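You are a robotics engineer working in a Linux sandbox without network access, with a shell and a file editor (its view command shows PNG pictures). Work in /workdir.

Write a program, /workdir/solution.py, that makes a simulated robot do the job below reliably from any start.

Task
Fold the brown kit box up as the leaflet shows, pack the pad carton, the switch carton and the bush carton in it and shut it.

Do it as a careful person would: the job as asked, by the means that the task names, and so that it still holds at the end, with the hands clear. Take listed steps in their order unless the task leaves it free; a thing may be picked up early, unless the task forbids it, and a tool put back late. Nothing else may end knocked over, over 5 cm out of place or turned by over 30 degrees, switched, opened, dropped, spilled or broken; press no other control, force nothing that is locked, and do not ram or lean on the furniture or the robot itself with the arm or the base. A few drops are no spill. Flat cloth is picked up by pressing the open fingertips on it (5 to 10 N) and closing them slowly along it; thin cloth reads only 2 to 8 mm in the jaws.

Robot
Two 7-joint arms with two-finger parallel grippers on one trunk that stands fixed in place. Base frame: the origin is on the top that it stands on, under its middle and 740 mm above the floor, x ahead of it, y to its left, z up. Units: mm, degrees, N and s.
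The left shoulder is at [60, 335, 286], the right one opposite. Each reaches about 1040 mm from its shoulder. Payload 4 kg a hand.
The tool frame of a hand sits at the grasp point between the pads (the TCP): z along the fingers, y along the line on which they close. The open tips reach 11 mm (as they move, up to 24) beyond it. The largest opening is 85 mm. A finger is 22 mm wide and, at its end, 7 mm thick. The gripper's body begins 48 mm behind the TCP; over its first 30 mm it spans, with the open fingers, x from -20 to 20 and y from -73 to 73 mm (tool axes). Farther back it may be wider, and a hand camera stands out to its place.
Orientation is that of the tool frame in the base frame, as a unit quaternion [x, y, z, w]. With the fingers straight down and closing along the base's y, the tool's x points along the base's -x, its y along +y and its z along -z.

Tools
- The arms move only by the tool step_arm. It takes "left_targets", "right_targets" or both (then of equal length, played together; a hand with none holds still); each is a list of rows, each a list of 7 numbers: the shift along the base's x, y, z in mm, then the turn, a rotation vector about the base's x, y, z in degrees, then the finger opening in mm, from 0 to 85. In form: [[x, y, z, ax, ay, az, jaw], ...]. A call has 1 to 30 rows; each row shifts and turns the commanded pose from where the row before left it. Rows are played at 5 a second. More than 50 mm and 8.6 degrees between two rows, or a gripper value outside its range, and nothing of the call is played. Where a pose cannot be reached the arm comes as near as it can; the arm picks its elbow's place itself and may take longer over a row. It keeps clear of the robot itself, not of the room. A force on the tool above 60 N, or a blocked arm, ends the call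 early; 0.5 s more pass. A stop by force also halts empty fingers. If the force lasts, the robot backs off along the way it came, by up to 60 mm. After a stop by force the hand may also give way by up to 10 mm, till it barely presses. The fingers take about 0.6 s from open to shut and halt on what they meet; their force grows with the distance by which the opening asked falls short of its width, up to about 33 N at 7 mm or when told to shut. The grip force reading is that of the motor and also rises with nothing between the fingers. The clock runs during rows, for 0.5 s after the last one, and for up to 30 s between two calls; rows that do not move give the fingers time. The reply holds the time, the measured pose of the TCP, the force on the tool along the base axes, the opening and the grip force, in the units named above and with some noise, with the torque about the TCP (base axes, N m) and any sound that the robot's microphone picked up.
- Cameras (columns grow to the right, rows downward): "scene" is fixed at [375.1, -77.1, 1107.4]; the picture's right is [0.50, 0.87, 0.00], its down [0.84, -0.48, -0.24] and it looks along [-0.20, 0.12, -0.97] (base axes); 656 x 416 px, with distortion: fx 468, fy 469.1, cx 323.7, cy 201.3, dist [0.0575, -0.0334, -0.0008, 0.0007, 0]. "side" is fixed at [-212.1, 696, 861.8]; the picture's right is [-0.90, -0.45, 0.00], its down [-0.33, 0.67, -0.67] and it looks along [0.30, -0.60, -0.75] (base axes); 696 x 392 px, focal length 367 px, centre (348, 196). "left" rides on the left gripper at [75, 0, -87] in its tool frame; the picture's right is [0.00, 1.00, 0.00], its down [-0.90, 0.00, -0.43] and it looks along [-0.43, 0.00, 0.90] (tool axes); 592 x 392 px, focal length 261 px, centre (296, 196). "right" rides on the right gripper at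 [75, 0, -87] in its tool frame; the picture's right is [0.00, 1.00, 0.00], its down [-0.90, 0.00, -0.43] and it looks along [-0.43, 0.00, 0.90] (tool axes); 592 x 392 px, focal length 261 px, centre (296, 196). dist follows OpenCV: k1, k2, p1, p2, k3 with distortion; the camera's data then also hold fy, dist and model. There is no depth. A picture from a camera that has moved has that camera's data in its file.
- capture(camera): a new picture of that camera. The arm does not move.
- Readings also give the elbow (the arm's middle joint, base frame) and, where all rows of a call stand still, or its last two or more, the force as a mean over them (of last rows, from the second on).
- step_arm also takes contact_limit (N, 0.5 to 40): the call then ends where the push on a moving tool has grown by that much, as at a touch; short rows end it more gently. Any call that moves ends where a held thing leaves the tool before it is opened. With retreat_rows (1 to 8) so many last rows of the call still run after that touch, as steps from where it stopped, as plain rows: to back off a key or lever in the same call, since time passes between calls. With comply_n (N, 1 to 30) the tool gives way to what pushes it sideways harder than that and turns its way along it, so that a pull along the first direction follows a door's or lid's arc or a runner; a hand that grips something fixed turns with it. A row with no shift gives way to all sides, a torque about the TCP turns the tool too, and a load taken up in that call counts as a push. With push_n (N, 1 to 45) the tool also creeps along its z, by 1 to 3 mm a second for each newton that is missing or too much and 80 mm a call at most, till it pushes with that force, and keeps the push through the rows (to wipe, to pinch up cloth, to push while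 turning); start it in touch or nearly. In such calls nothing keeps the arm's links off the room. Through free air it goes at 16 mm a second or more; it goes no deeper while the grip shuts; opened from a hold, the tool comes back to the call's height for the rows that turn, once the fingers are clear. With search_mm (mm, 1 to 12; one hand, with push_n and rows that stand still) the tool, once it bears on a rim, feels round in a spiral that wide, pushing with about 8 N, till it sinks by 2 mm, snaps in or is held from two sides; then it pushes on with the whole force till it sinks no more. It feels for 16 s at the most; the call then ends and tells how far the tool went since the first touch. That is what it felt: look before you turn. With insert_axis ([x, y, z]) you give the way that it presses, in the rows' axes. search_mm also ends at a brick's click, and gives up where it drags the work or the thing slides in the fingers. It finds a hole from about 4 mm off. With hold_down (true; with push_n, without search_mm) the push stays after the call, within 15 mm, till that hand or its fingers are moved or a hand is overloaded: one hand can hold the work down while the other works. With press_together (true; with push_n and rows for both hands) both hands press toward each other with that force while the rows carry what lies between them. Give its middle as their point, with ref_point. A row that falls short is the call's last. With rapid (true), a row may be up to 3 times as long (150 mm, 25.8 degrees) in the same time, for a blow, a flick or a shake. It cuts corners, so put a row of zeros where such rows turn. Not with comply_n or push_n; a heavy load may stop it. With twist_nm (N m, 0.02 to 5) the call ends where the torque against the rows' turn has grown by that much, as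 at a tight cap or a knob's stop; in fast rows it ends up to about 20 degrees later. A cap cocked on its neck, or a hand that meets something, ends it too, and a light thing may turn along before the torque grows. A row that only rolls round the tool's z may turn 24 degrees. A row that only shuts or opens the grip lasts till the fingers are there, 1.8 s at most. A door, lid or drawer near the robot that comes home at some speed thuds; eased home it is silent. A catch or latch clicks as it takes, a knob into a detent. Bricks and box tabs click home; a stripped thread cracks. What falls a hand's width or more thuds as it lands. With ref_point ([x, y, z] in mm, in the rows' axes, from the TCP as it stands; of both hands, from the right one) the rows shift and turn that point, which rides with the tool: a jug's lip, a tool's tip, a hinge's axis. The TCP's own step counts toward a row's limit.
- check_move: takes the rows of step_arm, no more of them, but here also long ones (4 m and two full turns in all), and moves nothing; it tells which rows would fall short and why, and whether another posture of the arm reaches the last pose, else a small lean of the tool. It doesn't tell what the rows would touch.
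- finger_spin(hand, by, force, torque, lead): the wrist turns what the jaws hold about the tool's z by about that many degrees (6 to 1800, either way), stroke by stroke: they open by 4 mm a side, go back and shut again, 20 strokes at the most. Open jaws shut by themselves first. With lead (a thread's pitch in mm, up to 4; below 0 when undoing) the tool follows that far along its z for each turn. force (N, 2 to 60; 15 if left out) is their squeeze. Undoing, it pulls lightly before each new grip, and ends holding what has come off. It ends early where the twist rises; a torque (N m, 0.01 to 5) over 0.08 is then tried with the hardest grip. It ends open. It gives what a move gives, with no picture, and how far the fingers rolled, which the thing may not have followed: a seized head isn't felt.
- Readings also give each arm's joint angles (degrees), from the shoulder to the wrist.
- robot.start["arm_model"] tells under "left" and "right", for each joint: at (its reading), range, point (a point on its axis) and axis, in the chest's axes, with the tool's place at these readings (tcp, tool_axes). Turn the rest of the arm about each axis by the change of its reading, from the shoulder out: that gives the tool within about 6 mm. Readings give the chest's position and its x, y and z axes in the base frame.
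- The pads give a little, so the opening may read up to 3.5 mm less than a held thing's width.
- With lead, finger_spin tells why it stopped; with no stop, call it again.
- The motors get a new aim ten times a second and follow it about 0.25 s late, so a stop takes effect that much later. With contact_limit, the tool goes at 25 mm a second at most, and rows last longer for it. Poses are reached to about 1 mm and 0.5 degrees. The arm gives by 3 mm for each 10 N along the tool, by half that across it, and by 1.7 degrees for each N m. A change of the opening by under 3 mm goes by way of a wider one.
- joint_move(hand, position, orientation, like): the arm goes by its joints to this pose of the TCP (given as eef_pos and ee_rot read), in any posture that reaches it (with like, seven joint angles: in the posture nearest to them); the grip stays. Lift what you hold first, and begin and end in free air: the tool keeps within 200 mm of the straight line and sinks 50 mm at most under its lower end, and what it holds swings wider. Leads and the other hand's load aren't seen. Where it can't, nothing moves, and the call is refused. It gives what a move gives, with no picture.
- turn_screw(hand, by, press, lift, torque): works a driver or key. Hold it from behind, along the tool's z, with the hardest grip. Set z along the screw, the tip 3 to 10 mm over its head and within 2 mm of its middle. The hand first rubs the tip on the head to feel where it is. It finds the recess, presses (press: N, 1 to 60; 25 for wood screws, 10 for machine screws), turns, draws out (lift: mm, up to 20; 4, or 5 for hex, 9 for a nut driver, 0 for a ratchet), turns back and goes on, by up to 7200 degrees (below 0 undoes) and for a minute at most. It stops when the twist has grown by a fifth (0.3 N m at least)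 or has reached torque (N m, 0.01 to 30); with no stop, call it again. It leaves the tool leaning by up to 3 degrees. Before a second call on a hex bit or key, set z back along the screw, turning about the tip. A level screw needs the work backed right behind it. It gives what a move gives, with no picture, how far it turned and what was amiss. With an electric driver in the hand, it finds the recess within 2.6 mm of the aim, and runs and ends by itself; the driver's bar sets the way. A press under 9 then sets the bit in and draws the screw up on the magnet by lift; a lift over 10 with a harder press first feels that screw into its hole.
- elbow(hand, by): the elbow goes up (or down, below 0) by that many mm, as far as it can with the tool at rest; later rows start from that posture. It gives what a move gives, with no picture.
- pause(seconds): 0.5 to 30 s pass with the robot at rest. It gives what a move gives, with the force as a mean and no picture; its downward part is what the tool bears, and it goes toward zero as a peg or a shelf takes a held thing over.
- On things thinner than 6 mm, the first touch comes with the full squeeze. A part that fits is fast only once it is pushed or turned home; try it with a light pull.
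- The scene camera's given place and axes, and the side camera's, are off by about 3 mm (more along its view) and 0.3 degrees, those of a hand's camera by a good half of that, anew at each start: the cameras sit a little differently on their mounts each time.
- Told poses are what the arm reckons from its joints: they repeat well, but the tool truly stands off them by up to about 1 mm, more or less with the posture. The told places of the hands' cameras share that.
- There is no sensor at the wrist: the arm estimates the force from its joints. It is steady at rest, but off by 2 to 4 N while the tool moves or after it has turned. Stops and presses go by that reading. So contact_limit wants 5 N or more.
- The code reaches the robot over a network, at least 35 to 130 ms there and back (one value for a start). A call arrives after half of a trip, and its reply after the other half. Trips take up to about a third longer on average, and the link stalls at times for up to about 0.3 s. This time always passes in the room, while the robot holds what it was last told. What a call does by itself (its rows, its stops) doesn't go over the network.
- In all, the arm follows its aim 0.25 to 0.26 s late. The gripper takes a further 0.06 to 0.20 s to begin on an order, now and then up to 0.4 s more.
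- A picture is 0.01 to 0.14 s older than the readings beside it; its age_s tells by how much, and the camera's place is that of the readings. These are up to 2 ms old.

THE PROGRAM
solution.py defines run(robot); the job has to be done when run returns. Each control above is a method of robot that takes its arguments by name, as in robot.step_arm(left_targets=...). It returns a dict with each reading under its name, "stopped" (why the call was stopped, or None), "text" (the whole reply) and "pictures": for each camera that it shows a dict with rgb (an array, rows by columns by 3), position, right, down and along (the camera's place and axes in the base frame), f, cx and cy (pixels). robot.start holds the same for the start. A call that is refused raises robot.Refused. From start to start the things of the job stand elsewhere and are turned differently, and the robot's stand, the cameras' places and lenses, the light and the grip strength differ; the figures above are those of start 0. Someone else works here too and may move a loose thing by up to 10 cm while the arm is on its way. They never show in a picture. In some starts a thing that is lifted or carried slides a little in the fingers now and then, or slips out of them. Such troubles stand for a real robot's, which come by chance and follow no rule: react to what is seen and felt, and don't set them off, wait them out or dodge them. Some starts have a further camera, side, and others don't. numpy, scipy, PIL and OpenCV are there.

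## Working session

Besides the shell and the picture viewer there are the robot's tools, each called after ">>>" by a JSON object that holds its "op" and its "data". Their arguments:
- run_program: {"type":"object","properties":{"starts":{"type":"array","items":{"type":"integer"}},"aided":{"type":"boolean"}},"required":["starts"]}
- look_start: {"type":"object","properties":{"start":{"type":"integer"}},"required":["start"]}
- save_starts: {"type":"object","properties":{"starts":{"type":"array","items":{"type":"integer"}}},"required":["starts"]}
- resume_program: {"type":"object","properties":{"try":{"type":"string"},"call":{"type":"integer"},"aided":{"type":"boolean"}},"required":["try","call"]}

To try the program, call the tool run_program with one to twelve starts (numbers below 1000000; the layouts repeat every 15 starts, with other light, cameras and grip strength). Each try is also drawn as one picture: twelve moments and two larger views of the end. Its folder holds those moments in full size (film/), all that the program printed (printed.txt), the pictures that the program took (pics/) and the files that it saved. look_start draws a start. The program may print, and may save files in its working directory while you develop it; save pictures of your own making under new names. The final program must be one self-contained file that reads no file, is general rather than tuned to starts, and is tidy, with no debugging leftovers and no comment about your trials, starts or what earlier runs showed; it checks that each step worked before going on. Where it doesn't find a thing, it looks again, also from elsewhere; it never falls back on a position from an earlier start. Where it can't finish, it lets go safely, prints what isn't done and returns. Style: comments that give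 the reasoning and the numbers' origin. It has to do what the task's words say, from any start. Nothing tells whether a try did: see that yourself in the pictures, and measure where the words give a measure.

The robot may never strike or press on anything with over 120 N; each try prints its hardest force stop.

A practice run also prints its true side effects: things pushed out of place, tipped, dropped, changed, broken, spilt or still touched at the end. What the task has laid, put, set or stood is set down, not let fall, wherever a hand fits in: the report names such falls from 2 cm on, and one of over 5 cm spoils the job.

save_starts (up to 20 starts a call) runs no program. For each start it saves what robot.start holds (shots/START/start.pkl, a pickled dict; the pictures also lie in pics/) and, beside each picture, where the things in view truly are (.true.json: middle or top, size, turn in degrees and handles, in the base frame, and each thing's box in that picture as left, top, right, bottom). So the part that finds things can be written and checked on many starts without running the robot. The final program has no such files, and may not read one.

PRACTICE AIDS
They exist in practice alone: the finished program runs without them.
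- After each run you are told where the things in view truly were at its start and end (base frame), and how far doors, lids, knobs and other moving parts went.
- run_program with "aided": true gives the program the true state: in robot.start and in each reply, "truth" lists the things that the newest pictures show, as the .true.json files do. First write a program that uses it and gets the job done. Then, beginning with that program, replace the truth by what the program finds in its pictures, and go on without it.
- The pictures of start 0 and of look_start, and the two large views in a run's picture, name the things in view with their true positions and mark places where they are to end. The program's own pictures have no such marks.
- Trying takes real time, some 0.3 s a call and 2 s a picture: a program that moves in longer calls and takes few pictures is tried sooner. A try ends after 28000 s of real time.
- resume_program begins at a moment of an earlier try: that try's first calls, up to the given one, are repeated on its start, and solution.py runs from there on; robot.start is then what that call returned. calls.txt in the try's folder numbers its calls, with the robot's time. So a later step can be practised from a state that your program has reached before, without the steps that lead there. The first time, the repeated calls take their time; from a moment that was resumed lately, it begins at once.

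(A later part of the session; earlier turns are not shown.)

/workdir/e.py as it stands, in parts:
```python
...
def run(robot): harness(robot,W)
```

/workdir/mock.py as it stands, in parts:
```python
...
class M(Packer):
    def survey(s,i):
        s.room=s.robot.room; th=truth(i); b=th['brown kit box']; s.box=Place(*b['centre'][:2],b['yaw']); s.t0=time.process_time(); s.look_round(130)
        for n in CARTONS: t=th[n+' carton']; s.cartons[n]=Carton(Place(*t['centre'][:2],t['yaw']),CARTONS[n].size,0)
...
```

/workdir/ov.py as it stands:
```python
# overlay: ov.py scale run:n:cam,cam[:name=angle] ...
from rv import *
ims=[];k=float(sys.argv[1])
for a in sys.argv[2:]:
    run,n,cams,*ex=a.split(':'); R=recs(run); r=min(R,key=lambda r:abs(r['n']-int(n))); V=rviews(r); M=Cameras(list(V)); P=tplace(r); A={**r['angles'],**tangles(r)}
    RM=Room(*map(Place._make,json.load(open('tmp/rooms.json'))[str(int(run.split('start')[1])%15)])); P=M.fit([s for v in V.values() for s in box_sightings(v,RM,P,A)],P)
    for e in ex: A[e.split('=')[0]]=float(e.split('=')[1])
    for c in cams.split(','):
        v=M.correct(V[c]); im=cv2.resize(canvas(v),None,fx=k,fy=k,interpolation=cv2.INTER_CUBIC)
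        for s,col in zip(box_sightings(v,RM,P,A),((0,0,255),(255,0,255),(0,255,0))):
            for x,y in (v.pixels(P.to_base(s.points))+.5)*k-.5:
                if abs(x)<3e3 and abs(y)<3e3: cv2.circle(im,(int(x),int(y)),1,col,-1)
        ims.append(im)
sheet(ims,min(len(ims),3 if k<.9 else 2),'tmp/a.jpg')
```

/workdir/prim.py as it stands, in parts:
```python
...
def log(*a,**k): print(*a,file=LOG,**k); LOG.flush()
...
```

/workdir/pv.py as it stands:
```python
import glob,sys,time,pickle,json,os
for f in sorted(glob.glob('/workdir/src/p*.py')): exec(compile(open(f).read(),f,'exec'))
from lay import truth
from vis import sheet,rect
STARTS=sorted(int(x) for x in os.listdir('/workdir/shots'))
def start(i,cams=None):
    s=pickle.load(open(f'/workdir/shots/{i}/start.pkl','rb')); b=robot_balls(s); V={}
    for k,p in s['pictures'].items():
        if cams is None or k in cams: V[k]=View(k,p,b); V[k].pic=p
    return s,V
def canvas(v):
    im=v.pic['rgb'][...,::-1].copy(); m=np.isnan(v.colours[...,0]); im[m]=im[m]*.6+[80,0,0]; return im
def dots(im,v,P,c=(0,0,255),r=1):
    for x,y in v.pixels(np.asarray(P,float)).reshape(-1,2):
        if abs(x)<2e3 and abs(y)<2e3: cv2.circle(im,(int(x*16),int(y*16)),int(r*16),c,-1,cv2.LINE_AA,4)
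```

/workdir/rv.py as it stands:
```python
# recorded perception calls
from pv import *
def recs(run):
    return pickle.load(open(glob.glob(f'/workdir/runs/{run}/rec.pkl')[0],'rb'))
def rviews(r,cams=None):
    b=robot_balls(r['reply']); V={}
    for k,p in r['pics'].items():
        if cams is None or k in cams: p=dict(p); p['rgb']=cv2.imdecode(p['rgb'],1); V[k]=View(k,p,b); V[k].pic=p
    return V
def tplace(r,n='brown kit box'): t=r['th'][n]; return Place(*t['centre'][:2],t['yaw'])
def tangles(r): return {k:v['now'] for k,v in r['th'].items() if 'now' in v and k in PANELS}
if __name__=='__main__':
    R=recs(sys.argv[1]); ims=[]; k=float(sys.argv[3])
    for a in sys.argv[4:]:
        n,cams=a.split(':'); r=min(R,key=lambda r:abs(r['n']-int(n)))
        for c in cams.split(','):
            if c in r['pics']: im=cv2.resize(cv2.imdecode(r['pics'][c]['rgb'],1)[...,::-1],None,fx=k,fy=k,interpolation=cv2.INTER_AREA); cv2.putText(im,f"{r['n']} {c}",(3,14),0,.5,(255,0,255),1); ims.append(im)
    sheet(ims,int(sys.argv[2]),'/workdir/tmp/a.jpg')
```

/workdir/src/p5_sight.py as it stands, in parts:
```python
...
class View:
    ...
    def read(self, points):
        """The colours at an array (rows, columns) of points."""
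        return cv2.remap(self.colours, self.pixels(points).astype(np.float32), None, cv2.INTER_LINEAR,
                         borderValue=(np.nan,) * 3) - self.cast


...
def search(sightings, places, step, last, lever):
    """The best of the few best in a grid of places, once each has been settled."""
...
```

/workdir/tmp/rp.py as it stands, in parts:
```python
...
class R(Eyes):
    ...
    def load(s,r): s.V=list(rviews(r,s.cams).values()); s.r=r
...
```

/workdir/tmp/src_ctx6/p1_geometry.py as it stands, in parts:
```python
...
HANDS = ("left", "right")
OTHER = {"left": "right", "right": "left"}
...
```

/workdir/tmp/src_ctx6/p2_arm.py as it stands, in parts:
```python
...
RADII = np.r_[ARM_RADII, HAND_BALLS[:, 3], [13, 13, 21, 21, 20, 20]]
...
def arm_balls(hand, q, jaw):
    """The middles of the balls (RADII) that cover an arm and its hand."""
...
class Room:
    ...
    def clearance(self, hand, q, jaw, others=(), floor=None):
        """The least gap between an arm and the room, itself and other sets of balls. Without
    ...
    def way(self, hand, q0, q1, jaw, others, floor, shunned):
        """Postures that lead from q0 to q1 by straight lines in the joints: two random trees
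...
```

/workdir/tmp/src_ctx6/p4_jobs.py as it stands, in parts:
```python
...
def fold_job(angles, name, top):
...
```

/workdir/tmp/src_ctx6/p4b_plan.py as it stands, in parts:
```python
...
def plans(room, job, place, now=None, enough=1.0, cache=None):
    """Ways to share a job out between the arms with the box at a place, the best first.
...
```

>>> {"op": "run_program", "data": {"starts": [30,32,33,39,35,42], "aided": true}}

```text
start 30: the program ran to its end; ended at 257 s after 141 calls; force stops 0; side effects: none; picture: runs/038_start30/film.png
truly, at the start (base frame, mm): brown kit box middle [52.0, 162.0, 2.0], turned -4.0 degrees; pad carton middle [25.0, -186.0, 10.0], turned 47.0 degrees; brown kit box inside top [52.0, 163.0, 3.0], turned -4.0 degrees; switch carton middle [191.0, -61.0, 13.0], turned 117.0 degrees; bush carton middle [140.0, -169.0, 10.0], turned -41.0 degrees; brown kit box right side middle [175.0, 152.0, 2.0], turned to 0.0 degrees (shut 90.0, open 0.0); brown kit box right front ear middle [166.0, 40.0, 2.0], turned to -0.0 degrees (shut 90.0, open 0.0); brown kit box right back ear middle [183.0, 265.0, 2.0], turned to 0.0 degrees (shut 90.0, open 0.0)
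truly, at the end (base frame, mm): brown kit box middle [49.0, 162.0, 2.0], turned -4.0 degrees; pad carton middle [-80.0, -150.0, 10.0], turned 2.0 degrees; brown kit box inside top [49.0, 164.0, 3.0], turned -4.0 degrees; switch carton middle [-180.0, -251.0, 13.0], turned -17.0 degrees; bush carton middle [-228.0, -349.0, 10.0], turned -131.0 degrees; brown kit box inner wall middle [36.0, -10.0, 2.0], turned to -0.0 degrees (shut 90.0, open 0.0); brown kit box left front ear middle [-82.0, 59.0, 2.0], turned to 0.1 degrees (shut 90.0, open 0.0)
truly, parts that move: brown kit box right side turns from 90 (shut) to 0 (open) degrees: 0 at the start, 0 to 156.9 on the way, 90.1 at the end; brown kit box right front ear turns from 90 (shut) to 0 (open) degrees: -0 at the start, -65.1 to -0 on the way, -33.3 at the end; brown kit box right back ear turns from 90 (shut) to 0 (open) degrees: 0 at the start, -65 to 0 on the way, -33.3 at the end; brown kit box left back ear turns from 90 (shut) to 0 (open) degrees: 0 at the start, 0 to 0.1 on the way, 0.1 at the end; brown kit box left side turns from 90 (shut) to 0 (open) degrees: 0 at the start, 0 to 0.1 on the way, 0.1 at the end; brown kit box left lid wing turns from 90 (shut) to 0 (open) degrees: 0 at the start, 0 to 0 on the way, 0 at the end; brown kit box front wall turns from 90 (shut) to 0 (open) degrees: -0 at the start, -0 to 0.1 on the way, 0.1 at the end; brown kit box left front ear turns from 90 (shut) to 0 (open) degrees: -0 at the start, -0 to 0.2 on the way, 0.1 at the end
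Trying again, as the left arm finds no free way.
Trying again, as the right arm finds no free way.
Trying again, as the left arm finds no free way.

start 32: the program ran to its end; ended at 1039 s after 633 calls; force stops 0; side effects: none; picture: runs/038_start32/film.png
truly, at the start (base frame, mm): brown kit box middle [145.0, -140.0, 2.0], turned 2.0 degrees; pad carton middle [35.0, -564.0, 10.0], turned 75.0 degrees; brown kit box inside top [145.0, -138.0, 3.0], turned 2.0 degrees; switch carton middle [180.0, -418.0, 13.0], turned -165.0 degrees; bush carton middle [178.0, -551.0, 10.0], turned 155.0 degrees; brown kit box right front ear middle [271.0, -249.0, 2.0], turned to -0.0 degrees (shut 90.0, open 0.0); brown kit box inner wall middle [149.0, -313.0, 2.0], turned to -0.0 degrees (shut 90.0, open 0.0); brown kit box wall top middle [148.0, -283.0, 2.0], turned to -0.0 degrees (shut 90.0, open 0.0); brown kit box right back ear middle [265.0, -24.0, 2.0], turned to 0.0 degrees (shut 90.0, open 0.0); brown kit box front wall middle [148.0, -253.0, 2.0], turned to -0.0 degrees (shut 90.0, open 0.0); brown kit box right side middle [268.0, -137.0, 2.0], turned to 0.0 degrees (shut 90.0, open 0.0)
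truly, at the end (base frame, mm): brown kit box middle [183.0, -148.0, 2.0], turned -3.0 degrees; brown kit box lid middle [183.0, -141.0, 52.0], turned to 93.7 degrees (shut 90.0, open 0.0); brown kit box wall top middle [179.0, -232.0, 55.0], turned to 90.0 degrees (shut 90.0, open 0.0); brown kit box back wall middle [187.0, -61.0, 28.0], turned to 87.7 degrees (shut 90.0, open 0.0); brown kit box front wall middle [179.0, -235.0, 28.0], turned to 89.5 degrees (shut 90.0, open 0.0); brown kit box inner wall middle [179.0, -228.0, 28.0], turned to 89.2 degrees (shut 90.0, open 0.0); brown kit box lid flap middle [179.0, -224.0, 28.0], turned to 86.0 degrees (shut 90.0, open 0.0); brown kit box right lid wing middle [273.0, -149.0, 32.0], turned to 96.2 degrees (shut 90.0, open 0.0); brown kit box left side middle [86.0, -144.0, 28.0], turned to 89.6 degrees (shut 90.0, open 0.0); brown kit box right side middle [279.0, -153.0, 28.0], turned to 89.8 degrees (shut 90.0, open 0.0); leaflet middle [-222.0, -181.0, 133.0], turned 101.0 degrees
truly, parts that move: brown kit box right front ear turns from 90 (shut) to 0 (open) degrees: -0 at the start, -66.2 to 145.8 on the way, 89.6 at the end; brown kit box inner wall turns from 90 (shut) to 0 (open) degrees: -0 at the start, -0 to 127.2 on the way, 89.2 at the end; brown kit box wall top turns from 90 (shut) to 0 (open) degrees: -0 at the start, -0 to 93.7 on the way, 90 at the end; brown kit box right back ear turns from 90 (shut) to 0 (open) degrees: 0 at the start, -66.1 to 147.8 on the way, 89.5 at the end; brown kit box front wall turns from 90 (shut) to 0 (open) degrees: -0 at the start, -0.1 to 90.6 on the way, 89.5 at the end; brown kit box right side turns from 90 (shut) to 0 (open) degrees: 0 at the start,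 0 to 157.2 on the way, 89.8 at the end; brown kit box right lid wing turns from 90 (shut) to 0 (open) degrees: 0 at the start, 0 to 165.9 on the way, 96.2 at the end; brown kit box back wall turns from 90 (shut) to 0 (open) degrees: -0 at the start, -0.4 to 90.5 on the way, 87.7 at the end

start 33: the program ran to its end; ended at 939 s after 637 calls; force stops 0; side effects: none; picture: runs/038_start33/film.png
truly, at the start (base frame, mm): brown kit box middle [223.0, 270.0, 2.0], turned 136.0 degrees; pad carton middle [410.0, 511.0, 10.0], turned 24.0 degrees; brown kit box inside top [222.0, 268.0, 3.0], turned 136.0 degrees; switch carton middle [208.0, 522.0, 13.0], turned 160.0 degrees; bush carton middle [340.0, 572.0, 10.0], turned 104.0 degrees; leaflet middle [378.0, 64.0, 133.0], turned -134.0 degrees; brown kit box inner wall middle [342.0, 395.0, 2.0], turned to -0.0 degrees (shut 90.0, open 0.0); brown kit box left back ear middle [234.0, 103.0, 2.0], turned to 0.0 degrees (shut 90.0, open 0.0); brown kit box left side middle [312.0, 185.0, 2.0], turned to 0.0 degrees (shut 90.0, open 0.0); brown kit box wall top middle [321.0, 373.0, 2.0], turned to -0.0 degrees (shut 90.0, open 0.0); brown kit box right front ear middle [211.0, 436.0, 2.0], turned to -0.0 degrees (shut 90.0, open 0.0); brown kit box front wall middle [301.0, 352.0, 2.0], turned to -0.0 degrees (shut 90.0, open 0.0); brown kit box left lid wing middle [149.0, 29.0, 2.0], turned to 0.0 degrees (shut 90.0, open 0.0); brown kit box left front ear middle [389.0, 266.0, 2.0], turned to -0.0 degrees (shut 90.0, open 0.0); brown kit box back wall middle [145.0, 188.0, 2.0], turned to -0.0 degrees (shut 90.0, open 0.0)
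truly, at the end (base frame, mm): brown kit box lid middle [272.0, 310.0, 53.0], turned to 93.6 degrees (shut 90.0, open 0.0); brown kit box back wall middle [308.0, 382.0, 28.0], turned to 87.7 degrees (shut 90.0, open 0.0); brown kit box wall top middle [232.0, 229.0, 55.0], turned to 88.4 degrees (shut 90.0, open 0.0); brown kit box right back ear middle [366.0, 349.0, 28.0], turned to 89.5 degrees (shut 90.0, open 0.0); brown kit box front wall middle [230.0, 226.0, 28.0], turned to 89.5 degrees (shut 90.0, open 0.0); brown kit box inner wall middle [234.0, 232.0, 29.0], turned to 90.8 degrees (shut 90.0, open 0.0); brown kit box lid flap middle [236.0, 236.0, 29.0], turned to 86.2 degrees (shut 90.0, open 0.0); brown kit box right front ear middle [292.0, 199.0, 28.0], turned to 89.6 degrees (shut 90.0, open 0.0); brown kit box right lid wing middle [351.0, 267.0, 32.0], turned to 95.4 degrees (shut 90.0, open 0.0); brown kit box left lid wing middle [190.0, 347.0, 32.0], turned to 94.4 degrees (shut 90.0, open 0.0); brown kit box right side middle [355.0, 261.0, 28.0], turned to 89.9 degrees (shut 90.0, open 0.0); brown kit box left side middle [182.0, 347.0, 28.0], turned to 89.5 degrees (shut 90.0, open 0.0); leaflet middle [378.0, 64.0, 133.0], turned -134.0 degrees
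truly, parts that move: brown kit box inner wall turns from 90 (shut) to 0 (open) degrees: -0 at the start, -0 to 125.7 on the way, 90.8 at the end; brown kit box left back ear turns from 90 (shut) to 0 (open) degrees: 0 at the start, -62.3 to 152 on the way, 89.5 at the end; brown kit box left side turns from 90 (shut) to 0 (open) degrees: 0 at the start, 0 to 156.1 on the way, 89.5 at the end; brown kit box wall top turns from 90 (shut) to 0 (open) degrees: -0 at the start, -0 to 91.5 on the way, 88.4 at the end; brown kit box right front ear turns from 90 (shut) to 0 (open) degrees: -0 at the start, -64.7 to 146.7 on the way, 89.6 at the end; brown kit box front wall turns from 90 (shut) to 0 (open) degrees: -0 at the start, -0.1 to 90.6 on the way, 89.5 at the end; brown kit box left lid wing turns from 90 (shut) to 0 (open) degrees: 0 at the start, 0 to 163.4 on the way, 94.4 at the end; brown kit box left front ear turns from 90 (shut) to 0 (open) degrees: -0 at the start, -62.3 to 144.8 on the way, 89.6 at the end
Trying again, as no arm reaches.

start 39: the program ran to its end; ended at 973 s after 587 calls; force stops 0; side effects: none; picture: runs/038_start39/film.png
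truly, at the start (base frame, mm): brown kit box middle [203.0, 127.0, 2.0], turned -9.0 degrees; pad carton middle [13.0, -109.0, 10.0], turned -87.0 degrees; brown kit box inside top [204.0, 129.0, 3.0], turned -9.0 degrees; switch carton middle [125.0, -213.0, 13.0], turned -52.0 degrees; bush carton middle [267.0, -141.0, 10.0], turned 166.0 degrees; brown kit box right back ear middle [343.0, 218.0, 2.0], turned to 0.0 degrees (shut 90.0, open 0.0); brown kit box right lid wing middle [351.0, 331.0, 2.0], turned to 0.0 degrees (shut 90.0, open 0.0); brown kit box right side middle [325.0, 107.0, 2.0], turned to -0.0 degrees (shut 90.0, open 0.0); brown kit box back wall middle [222.0, 239.0, 2.0], turned to -0.0 degrees (shut 90.0, open 0.0); brown kit box lid middle [239.0, 345.0, 2.0], turned to 0.0 degrees (shut 90.0, open 0.0); brown kit box right front ear middle [307.0, -4.0, 2.0], turned to -0.0 degrees (shut 90.0, open 0.0); brown kit box lid flap middle [256.0, 448.0, 2.0], turned to 0.0 degrees (shut 90.0, open 0.0); brown kit box front wall middle [185.0, 15.0, 2.0], turned to -0.0 degrees (shut 90.0, open 0.0)
truly, at the end (base frame, mm): brown kit box lid middle [147.0, 91.0, 53.0], turned to 93.6 degrees (shut 90.0, open 0.0); brown kit box back wall middle [215.0, 47.0, 28.0], turned to 87.7 degrees (shut 90.0, open 0.0); brown kit box wall top middle [71.0, 140.0, 55.0], turned to 86.3 degrees (shut 90.0, open 0.0); brown kit box front wall middle [68.0, 141.0, 28.0], turned to 89.5 degrees (shut 90.0, open 0.0); brown kit box inner wall middle [74.0, 138.0, 29.0], turned to 93.0 degrees (shut 90.0, open 0.0); brown kit box lid flap middle [78.0, 135.0, 29.0], turned to 86.2 degrees (shut 90.0, open 0.0); brown kit box right lid wing middle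 [96.0, 17.0, 32.0], turned to 95.6 degrees (shut 90.0, open 0.0); brown kit box right side middle [89.0, 13.0, 28.0], turned to 89.5 degrees (shut 90.0, open 0.0); brown kit box left lid wing middle [193.0, 168.0, 32.0], turned to 95.8 degrees (shut 90.0, open 0.0); brown kit box left side middle [193.0, 175.0, 28.0], turned to 89.8 degrees (shut 90.0, open 0.0); leaflet middle [-182.0, 160.0, 133.0], turned 89.0 degrees
truly, parts that move: brown kit box right back ear turns from 90 (shut) to 0 (open) degrees: 0 at the start, -68 to 150.6 on the way, 89.5 at the end; brown kit box right lid wing turns from 90 (shut) to 0 (open) degrees: 0 at the start, 0 to 164.4 on the way, 95.6 at the end; brown kit box right side turns from 90 (shut) to 0 (open) degrees: -0 at the start, -0 to 157.7 on the way, 89.5 at the end; brown kit box back wall turns from 90 (shut) to 0 (open) degrees: -0 at the start, -0.2 to 90.5 on the way, 87.7 at the end; brown kit box lid turns from 90 (shut) to 0 (open) degrees: 0 at the start, -0.7 to 93.6 on the way, 93.6 at the end; brown kit box right front ear turns from 90 (shut) to 0 (open) degrees: -0 at the start, -68.1 to 146.3 on the way, 89.6 at the end; brown kit box lid flap turns from 90 (shut) to 0 (open) degrees: 0 at the start, 0 to 107.9 on the way, 86.2 at the end; brown kit box front wall turns from 90 (shut) to 0 (open) degrees: -0 at the start, -0.1 to 90.6 on the way, 89.5 at the end

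start 35: the program ran to its end; ended at 959 s after 584 calls; force stops 0; side effects: none; picture: runs/038_start35/film.png
truly, at the start (base frame, mm): brown kit box middle [260.0, 400.0, 2.0], turned 152.0 degrees; pad carton middle [543.0, 404.0, 10.0], turned 116.0 degrees; brown kit box inside top [259.0, 399.0, 3.0], turned 152.0 degrees; switch carton middle [492.0, 511.0, 13.0], turned -149.0 degrees; bush carton middle [467.0, 696.0, 10.0], turned -20.0 degrees; leaflet middle [406.0, 96.0, 133.0], turned -130.0 degrees; brown kit box inner wall middle [342.0, 552.0, 2.0], turned to -0.0 degrees (shut 90.0, open 0.0); brown kit box left front ear middle [422.0, 441.0, 2.0], turned to -0.0 degrees (shut 90.0, open 0.0); brown kit box wall top middle [328.0, 526.0, 2.0], turned to -0.0 degrees (shut 90.0, open 0.0); brown kit box front wall middle [314.0, 500.0, 2.0], turned to -0.0 degrees (shut 90.0, open 0.0); brown kit box left lid wing middle [252.0, 149.0, 2.0], turned to 0.0 degrees (shut 90.0, open 0.0); brown kit box left side middle [368.0, 342.0, 2.0], turned to 0.0 degrees (shut 90.0, open 0.0); brown kit box right front ear middle [205.0, 558.0, 2.0], turned to -0.0 degrees (shut 90.0, open 0.0); brown kit box left back ear middle [314.0, 243.0, 2.0], turned to 0.0 degrees (shut 90.0, open 0.0); brown kit box lid flap middle [105.0, 115.0, 2.0], turned to 0.0 degrees (shut 90.0, open 0.0); brown kit box lid middle [154.0, 206.0, 2.0], turned to 0.0 degrees (shut 90.0, open 0.0)
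truly, at the end (base frame, mm): brown kit box lid middle [304.0, 323.0, 53.0], turned to 93.2 degrees (shut 90.0, open 0.0); brown kit box back wall middle [327.0, 400.0, 28.0], turned to 87.7 degrees (shut 90.0, open 0.0); brown kit box wall top middle [278.0, 236.0, 55.0], turned to 87.1 degrees (shut 90.0, open 0.0); brown kit box right back ear middle [390.0, 377.0, 28.0], turned to 89.5 degrees (shut 90.0, open 0.0); brown kit box front wall middle [277.0, 233.0, 28.0], turned to 89.5 degrees (shut 90.0, open 0.0); brown kit box inner wall middle [279.0, 240.0, 29.0], turned to 92.1 degrees (shut 90.0, open 0.0); brown kit box lid flap middle [281.0, 244.0, 30.0], turned to 86.6 degrees (shut 90.0, open 0.0); brown kit box right front ear middle [343.0, 217.0, 28.0], turned to 89.6 degrees (shut 90.0, open 0.0); brown kit box right lid wing middle [390.0, 295.0, 33.0], turned to 94.5 degrees (shut 90.0, open 0.0); brown kit box left lid wing middle [216.0, 346.0, 33.0], turned to 94.2 degrees (shut 90.0, open 0.0); brown kit box right side middle [395.0, 289.0, 28.0], turned to 89.8 degrees (shut 90.0, open 0.0); brown kit box left side middle [209.0, 344.0, 28.0], turned to 89.4 degrees (shut 90.0, open 0.0); leaflet middle [406.0, 96.0, 133.0], turned -130.0 degrees
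truly, parts that move: brown kit box inner wall turns from 90 (shut) to 0 (open) degrees: -0 at the start, -0 to 121.7 on the way, 92.1 at the end; brown kit box left front ear turns from 90 (shut) to 0 (open) degrees: -0 at the start, -29.1 to 144.2 on the way, 89.6 at the end; brown kit box wall top turns from 90 (shut) to 0 (open) degrees: -0 at the start, -0 to 91 on the way, 87.1 at the end; brown kit box front wall turns from 90 (shut) to 0 (open) degrees: -0 at the start, -0.1 to 90.6 on the way, 89.5 at the end; brown kit box left lid wing turns from 90 (shut) to 0 (open) degrees: 0 at the start, 0 to 162.4 on the way, 94.2 at the end; brown kit box left side turns from 90 (shut) to 0 (open) degrees: 0 at the start, 0 to 147.2 on the way, 89.4 at the end; brown kit box right front ear turns from 90 (shut) to 0 (open) degrees: -0 at the start, -68.4 to 144.8 on the way, 89.6 at the end; brown kit box left back ear turns from 90 (shut) to 0 (open) degrees: 0 at the start, -29 to 154.2 on the way, 89.5 at the end

start 42: the program ran to its end; ended at 1042 s after 634 calls; force stops 0; side effects: none; picture: runs/038_start42/film.png
truly, at the start (base frame, mm): brown kit box middle [102.0, 167.0, 2.0], turned -5.0 degrees; pad carton middle [50.0, -113.0, 10.0], turned 151.0 degrees; brown kit box inside top [102.0, 169.0, 3.0], turned -5.0 degrees; switch carton middle [136.0, -211.0, 13.0], turned 3.0 degrees; bush carton middle [219.0, -101.0, 10.0], turned 162.0 degrees; brown kit box right back ear middle [235.0, 268.0, 2.0], turned to 0.0 degrees (shut 90.0, open 0.0); brown kit box right side middle [225.0, 156.0, 2.0], turned to 0.0 degrees (shut 90.0, open 0.0); brown kit box right lid wing middle [235.0, 381.0, 2.0], turned to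 0.0 degrees (shut 90.0, open 0.0); brown kit box right front ear middle [214.0, 44.0, 2.0], turned to -0.0 degrees (shut 90.0, open 0.0)
truly, at the end (base frame, mm): brown kit box lid middle [137.0, 115.0, 54.0], turned to 92.9 degrees (shut 90.0, open 0.0); brown kit box back wall middle [208.0, 77.0, 28.0], turned to 87.7 degrees (shut 90.0, open 0.0); brown kit box wall top middle [58.0, 159.0, 55.0], turned to 85.2 degrees (shut 90.0, open 0.0); brown kit box right back ear middle [172.0, 20.0, 28.0], turned to 89.5 degrees (shut 90.0, open 0.0); brown kit box front wall middle [55.0, 161.0, 28.0], turned to 89.5 degrees (shut 90.0, open 0.0); brown kit box inner wall middle [61.0, 157.0, 29.0], turned to 94.0 degrees (shut 90.0, open 0.0); brown kit box lid flap middle [65.0, 155.0, 31.0], turned to 86.9 degrees (shut 90.0, open 0.0); brown kit box right lid wing middle [91.0, 38.0, 33.0], turned to 95.2 degrees (shut 90.0, open 0.0); brown kit box right side middle [85.0, 34.0, 28.0], turned to 90.4 degrees (shut 90.0, open 0.0); brown kit box left lid wing middle [178.0, 196.0, 33.0], turned to 93.8 degrees (shut 90.0, open 0.0); brown kit box left side middle [178.0, 204.0, 28.0], turned to 89.7 degrees (shut 90.0, open 0.0); leaflet middle [-205.0, 258.0, 133.0], turned 98.0 degrees
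truly, parts that move: brown kit box right back ear turns from 90 (shut) to 0 (open) degrees: 0 at the start, -54 to 151.8 on the way, 89.5 at the end; brown kit box right side turns from 90 (shut) to 0 (open) degrees: 0 at the start, 0 to 153.6 on the way, 90.4 at the end; brown kit box right lid wing turns from 90 (shut) to 0 (open) degrees: 0 at the start, 0 to 164.2 on the way, 95.2 at the end; brown kit box right front ear turns from 90 (shut) to 0 (open) degrees: -0 at the start, -54 to 146.3 on the way, 89.6 at the end; brown kit box front wall turns from 90 (shut) to 0 (open) degrees: -0 at the start, -0.1 to 90.6 on the way, 89.5 at the end; brown kit box wall top turns from 90 (shut) to 0 (open) degrees: -0 at the start, -0 to 88.1 on the way, 85.2 at the end; brown kit box inner wall turns from 90 (shut) to 0 (open) degrees: -0 at the start, -0 to 126.4 on the way, 94 at the end; brown kit box left front ear turns from 90 (shut) to 0 (open) degrees: -0 at the start, -63.1 to 142.9 on the way, 89.6 at the end
Trying again, as the bush carton didn't get to its place.
```

```bash
cd /workdir
for s in 30 42 33; do echo "== $s"; sed 's/, /,/g' runs/038_start$s/log.txt; echo; done
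```

```text
== 30
bench [-80,150,90] scene right left side
#17 t16 risi [51,161,-4] r4 h92 0.6
#18 RETRY the left arm finds no free way
#22 t48 risi [51,161,-4] l8 h13 0.4 REFUSED right [70,6,4,41,10,103,31] [98,23,-30,20,-2,88,21] [33,19,6,61,-2,100,-28] REFUSED right [86,14,-10,30,3,96,26] [98,23,-30,20,-2,88,21] [33,19,6,61,-2,100,-28] -> risi=20 g20 | top F[0,-3,10] -> risi=157 -> risi=90 g90
#63 MOVE [48,161,-4] [222,-89,6] REFUSED right [98,47,-23,30,-9,94,28] [102,11,-1,61,4,60,11] [28,36,-65,129,44,60,-120] REFUSED right [99,29,-14,46,-2,77,19] [102,11,-1,61,4,60,11] [28,36,-65,129,44,60,-120] REFUSED right [99,29,-14,46,-2,77,19] [102,11,-1,61,4,60,11] [28,36,-65,129,44,60,-120] REFUSED right [99,29,-14,46,-2,77,19] [102,11,-1,61,4,60,11] [28,36,-65,129,44,60,-120] REFUSED right [99,29,-14,46,-2,77,19] [102,11,-1,61,4,60,11] [28,36,-65,129,44,60,-120]
#75 RETRY the right arm finds no free way
#79 MOVE [48,160,-4] [230,-89,3] C pad l [-79,-150,2] C switch l [-179,-250,-17] C bush l [-229,-350,-131]
#141 RETRY the left arm finds no free way
FAILED enough

== 42
bench [-30,205,90] scene right left side
#17 t16 risi [101,167,-5] l19 h59 0.6 -> risi=21 g20 | top F[2,0,7] -> risi=154 -> risi=88 g88
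#56 MOVE [98,169,-6] [265,166,-6]
#78 t154 lesi [265,165,-6] r16 h115 1.0 -> lesi=19 g18 | top F[-3,-3,10] -> lesi=156 -> lesi=90 g88
#119 t215 rifrea [268,166,-5] r6 h40 1.0 | top F[-1,-3,1] -> risi=82 rifrea=146 -> risi=89 rifrea=85 g82
#145 t252 lefrea [267,166,-5] r11 h115 0.4 | top F[-2,4,-1] -> lesi=83 lefrea=143 -> lesi=88 lefrea=83 g84
#170 t289 frwa [266,166,-5] r2 h44 0.8 -> wato=4 inwa=12 g14 | over F[2,5,5] -> rifrea=90 frwa=90 lefrea=90 wato=19 inwa=104 | pull 5 F[0,19,4] -> wato=57 inwa=121 | draw 5 F[-2,14,-5] {#209 k,click } | press F[-3,17,28] -> wato=81 inwa=99 | more 13 -5 -1 F[-2,18,38] -> wato=88 inwa=92
#218 t359 ribaea [266,164,-4] l2 h100 0.6 | top F[0,1,0] -> ribaea=152 -> ribaea=88 g88
#246 MOVE [267,167,-4] [145,184,236] (ERR bush [-7,1,-178] ) (ERR bush [-6,2,-179] )
#270 t461 lebaea [145,183,-124] l6 h75 0.7 | top F[3,4,3] -> lebaea=151 -> lebaea=88 g90 (ERR bush [-6,2,179] ) C bush l [193,-121,-19]
#320 t552 riwi [146,183,-124] l2 h14 0.5 -> riwi=19 g20 | top F[0,-1,4] -> riwi=164 -> riwi=96 g96 (bush#357 [33,-42,0] )
#357 t606 lewi [146,182,-123] r6 h145 1.0 (ERR [3,-3,1] ) (ERR [4,-4,1] ) -> lewi=20 g22 | top F[2,4,4] -> lewi=162 (ERR [4,-3,1] ) -> lewi=94 g92
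#394 t660 fl [150,177,-124] l4 h172 1.0 -> fl=20 g22 | top F[0,2,4] -> fl=105 -> fl=60 g58 (ERR bush [-7,2,-180] )
#432 t715 bawa [142,180,-123] l4 h68 0.5 -> bawa=25 g22 | top F[-2,-1,0] -> bawa=90 lebaea=90 li=15 (ERR [-2,4,-2] ) -> bawa=39 lebaea=88 li=-0 g38 (ERR [-3,4,-2] )
#468 t782 pa [140,184,-125]  (ERR [-4,4,-1] ) C pad l [141,181,-214]
#493 t815 sw [141,179,-124]  (ERR bush [-7,1,179] ) C switch l [169,-71,1] C switch r [113,131,-213] -> bawa=36
#535 t880 bu [140,185,-124]  (ERR bush [-9,-2,-180] ) C bush r [174,231,-34]
#555 RETRY the bush carton didn't get to its place (box [3,9,5] )
#555 t910 bu [143,194,-119]  C bush r [173,243,-209]
#574 MOVE [149,191,-119] [145,112,-119] (ERR [8,-4,0] ) (box [-6,4,-1] )
#590 t978 li [139,116,-120] l4 h1 0.6 | wings F[1,1,1] -> bawa=90 lebaea=90 li=54 wato=85 | stop F[-1,1,2] -> li=65 | flap F[-1,-5,2] -> bawa=88 li=68 fl=107 | down F[1,-2,11] -> li=79 fl=105 | in F[0,5,5] -> fl=102 | shut F[0,0,2] -> li=93 fl=87 g90
DONE t1041

== 33
bench [240,115,-135] scene right left side
#17 MOVE [222,269,136] [405,465,136] C pad l [629,292,24] C switch l [682,416,159] C bush l [735,327,103] (box [-46,-31,0] ) (box [-12,-5,0] )
#111 t165 risi [401,465,136] l8 h48 1.0 (box [6,-2,-1] ) -> risi=20 g20 | top F[4,-2,4] -> risi=157 -> risi=90 g90
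#147 t208 lesi [408,465,135] l17 h194 1.0 (box [-6,8,2] ) -> lesi=18 g18 | top F[-3,-3,6] -> lesi=156 -> lesi=89 g90
#184 t251 lefrea [399,471,137] l4 h194 1.0 | top F[3,-5,-4] -> lesi=84 lefrea=144 -> lesi=90 lefrea=83 g84
#209 t283 rifrea [402,464,137] l0 h194 1.0 | top F[2,-6,-2] -> rifrea=146 risi=86 -> rifrea=85 risi=90 g84
#227 t314 frwa [402,465,137] l2 h86 1.0 -> inwa=14 wato=3 g16 | over F[1,-1,2] -> inwa=107 lesi=86 wato=15 rifrea=90 frwa=90 lefrea=90 risi=88 | pull 5 F[2,12,2] -> inwa=121 lesi=88 wato=58 | draw 8 F[1,11,-2] (at [2,-7,2] ) {#264 k,click } | press F[-1,13,37] -> inwa=91 wato=90 (at [1,-8,2] ) | more 4 -2 -1 F[0,12,39] (at [1,-8,2] ) (box [3,6,2] )
#274 MOVE [405,467,139] [292,309,327] (bush#279 [-4,10,-180] ) (ERR bush [-6,9,177] ) -> risi=90 (ERR bush [-5,4,-4] )
#299 t436 lebaea [291,308,-33] l8 h100 0.6 | top F[-1,0,-4] -> lebaea=152 -> lebaea=88 g90
#325 t470 ribaea [291,309,-33] l1 h100 0.6 | top F[-2,1,-2] -> ribaea=153 -> ribaea=89 g88
#342 t497 lewi [291,310,-33] l6 h101 0.9 -> lewi=18 g20 | top F[-1,6,3] -> lewi=163 -> lewi=95 g96
#380 t550 riwi [294,308,-34] l4 h101 0.9 (box [-2,1,4] ) -> riwi=16 g16 | top F[-2,0,4] -> riwi=165 -> riwi=96 g96
#408 t590 fl [292,309,-30] l8 h101 0.9 -> fl=22 g20 | top F[-2,5,1] -> fl=108 -> fl=61 g62
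#433 t624 bawa [291,307,-30] l0 h99 1.0 -> bawa=24 g24 | top F[-1,2,-2] -> bawa=90 li=14 -> bawa=39 li=-0 g40
#468 t684 pa [292,303,-31]  C pad l [291,303,59]
#494 t721 sw [291,299,-31]  C switch l [340,273,-121]
#515 t755 bu [292,299,-31]  C bush l [558,362,101]
#536 RETRY no arm reaches
#536 MOVE [292,300,-31] [272,309,-26]
#552 t815 bu [271,309,-26]  (bush#552 [-6,6,-3] ) (ERR bush [-6,6,-3] ) C bush l [541,416,98] C bush l [222,336,-116]
#591 t871 li [271,308,-26] l0 h9 1.0 | wings F[1,-6,3] -> lebaea=90 bawa=90 li=53 | stop F[0,-5,-1] -> li=65 | flap F[-5,-4,3] -> bawa=86 li=70 fl=104 | down F[-2,-8,13] -> li=80 fl=109 | in F[2,-1,6] | shut F[3,-7,-1] -> li=94 fl=86 g88
DONE t939
```

View /workdir/runs/038_start42/film.png

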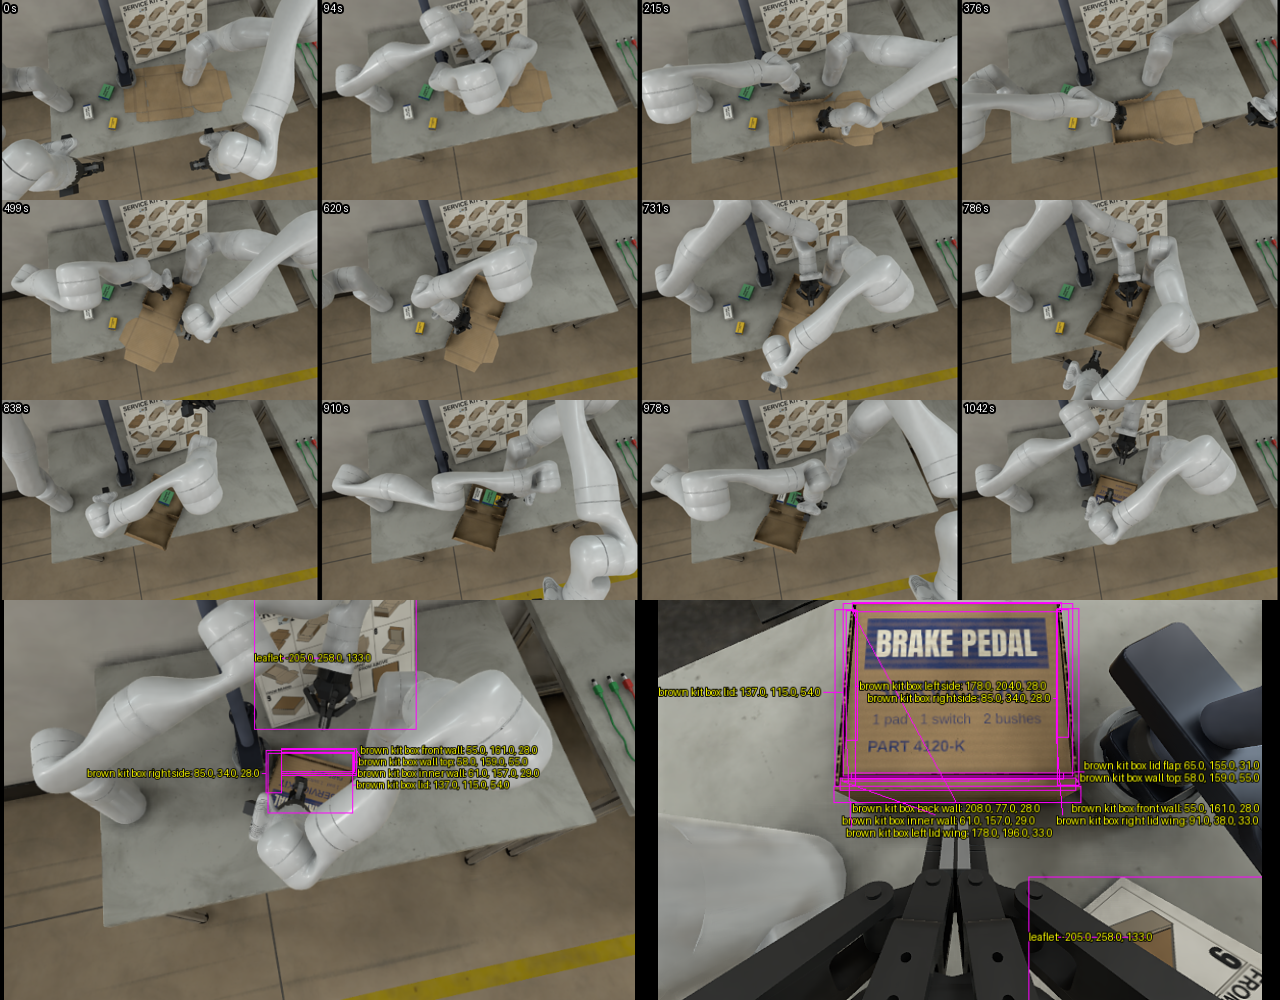

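```bash
cd /workdir && cat > an <<'EOF'
#!/usr/bin/env python3
# anomalies in the logs of a run
import sys,glob,re
for d in sorted(glob.glob('/workdir/runs/%s*'%sys.argv[1])):
    t=open(d+'/log.txt').read().replace(', ',','); out=[]
    for l in t.split('\n'):
        if re.search('RETRY|FAILED|DONE|Error|File',l): out.append(l[:90]); continue
        x=re.findall(r'\((?:ERR|box|at) \[.*?\]|LOOK#\d+|UNSEEN#\d+|SIDE \w+|REFUSED|HOPOFF|TILT \S+|\{.*?\}',l); x=[y.strip('(') for y in x if 'k,click' not in y]
        x+=[m[0] for m in re.finditer(r'(?:pad|bush|switch)#\d+ \[(-?\d+),(-?\d+)',l) if abs(int(m[1]))+abs(int(m[2]))>20]
        if 'MOVE' in l: x=[l.split()[3]]+x
        if ' li ' in l: x+=re.findall(r'li=\d+ fl=\d+ g\d+|g\d+',l)
        if x: out.append(' '.join([l.split()[0],l.split()[2] if 'MOVE' not in l else 'M']+x))
    print(d.split('_')[-1],'side'*('side' in t[:60]),' | '.join(out))
EOF
chmod +x an; ./an 038_start3[259]; grep -n -i "refus" runs/038_start30/calls.txt | head -5; sed -n 545,560p runs/038_start42/calls.txt | cut -c1-200
```

```text
start32  {#6 of {#6 ut of reach,approached as far as the arm can: row 2 (row 2 } | #55 M [215,-125,-1] | #147 M [215,-25,1] | #279 M [135,-133,329] | #450 bawa ERR [3,7,1] | #574 M [183,-145,-2] | #592 li li=94 fl=86 g90 | DONE t1039
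start35 side #53 M [369,544,151] | #191 frwa at [0,-10,0] at [0,-10,0] at [0,-10,0] box [3,7,1] | #237 M [299,332,341] | #373 riwi box [-5,2,3] | #539 li g89 | DONE t958
start39 side #17 risi box [-7,2,-2] | #55 M [245,166,-14] | #162 frwa at [-3,-7,-2] at [-3,-7,-2] at [-3,-7,-2] box [-3,-5,-2] | #239 M [145,180,238] | #529 M [145,92,-123] | #545 li li=94 fl=86 g87 | DONE t972
545 893.4 s step_arm
546 895.6 s step_arm
547 897.4 s step_arm
548 903.4 s step_arm
549 906.4 s step_arm
550 908.0 s step_arm
551 909.5 s step_arm
552 909.6 s capture
553 909.8 s capture
554 909.9 s capture
555 910.0 s capture
556 915.2 s joint_move
557 917.9 s joint_move
558 920.2 s joint_move
559 921.2 s step_arm
560 921.3 s capture
```

```bash
cd /workdir && ./py ov.py 0.7 038_start39:600:scene,left,right 038_start33:700:scene,left,right 038_start42:555:scene,left,right
```

```text
(no output)
```

View /workdir/tmp/a.jpg

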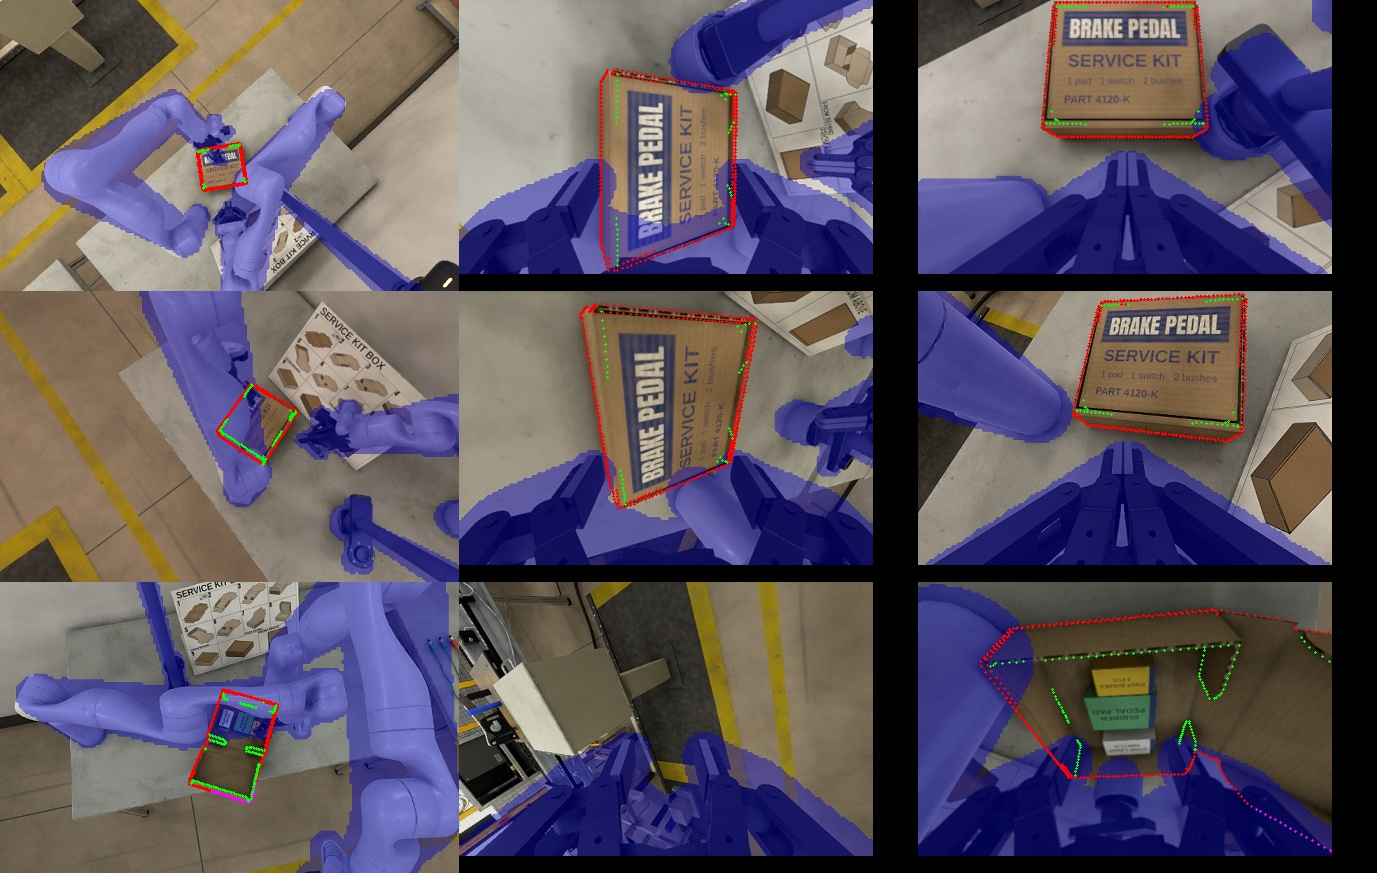

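```bash
cd /workdir && cat > tmp/w1.py <<'EOF'
from rv import *
import mock
np.set_printoptions(suppress=True,precision=0,linewidth=150)
R=recs('038_start30'); r0=R[0]; print({c:np.round(p['position']) for c,p in r0['pics'].items()})
from tmp.rp import R as Rp
e=Rp(list(r0['pics'])); e.load(r0); e.round=[r for r in R if r['kind']=='round']; e.survey(); pickle.dump((tuple(e.room.bench),e.room.blocks),open('tmp/room30.pkl','wb'))
r=[r for r in R if r['kind']=='box'][0]; now={h:np.array(r['reply'][h+'_joint angles']) for h in HANDS}; print(now)
job=fold_job({},'right side',155)
cams=np.array([p['position'] for c,p in r0['pics'].items() if c not in HANDS])
for p in plans(e.room,job,e.box,now)[:6]:
    o=OTHER[p.hand]; oth=[(arm_balls(p.hand,now[p.hand],85.),RADII)]
    t=time.time(); w=e.room.way(o,now[o],p.hold_q,0.,oth+[(cams,150.)],25,[]); w2=e.room.way(o,now[o],p.hold_q,0.,oth,25,[])
    print(p.hand,p.way,p.hold,'%.1f'%p.merit,p.hold_q,e.room.clearance(o,p.hold_q,0.,oth+[(cams,150.)],25),w and len(w),w2 and len(w2),round(time.time()-t))
EOF
./py tmp/w1.py; sed -n 20,34p runs/038_start30/calls.txt | cut -c1-250; ls runs/038_start30
```

```text
{'scene': array([ 316.,   -7., 1149.]), 'right': array([ 405., -346.,  332.]), 'left': array([373., 106., 388.]), 'side': array([-234.,  661.,  874.])}
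{'left': array([ 33.,  19.,   6.,  61.,  -2., 100., -28.]), 'right': array([14., 15., 22., 78., -5., 89.,  8.])}
right 4 92 0.5 [ 141.   32.    0.  136. -144.  -51.   11.] 46.570482057849844 None None 8
right 4 92 0.5 [ 141.   32.    0.  136. -144.  -51.   11.] 46.570482057849844 None None 7
left 8 13 0.3 [100.  51.   0.  71.   6.  82.  13.] 29.493601769372205 5 4 1
left 18 13 0.4 [100.  51.   0.  71.   6.  82.  13.] 29.493601769372205 5 4 1
left 8 59 0.4 [144.  54.  45.  94.  11.  41. -97.] 32.340576935202776 6 6 5
left 9 59 0.4 [144.  54.  45.  94.  11.  41. -97.] 32.340576935202776 6 6 5
20 51.9 s capture
21 52.0 s capture
22 52.1 s capture
23 56.7 s step_arm
24 59.3 s joint_move
25 61.4 s joint_move
26 62.9 s joint_move
27 65.1 s joint_move
28 67.0 s joint_move
29 67.1 s capture
30 67.2 s capture
31 67.3 s capture
32 67.5 s capture
33 69.7 s step_arm
34 71.0 s step_arm
calls.txt
film
film.png
log.txt
pics
printed.txt
rec.pkl
solution.py
```

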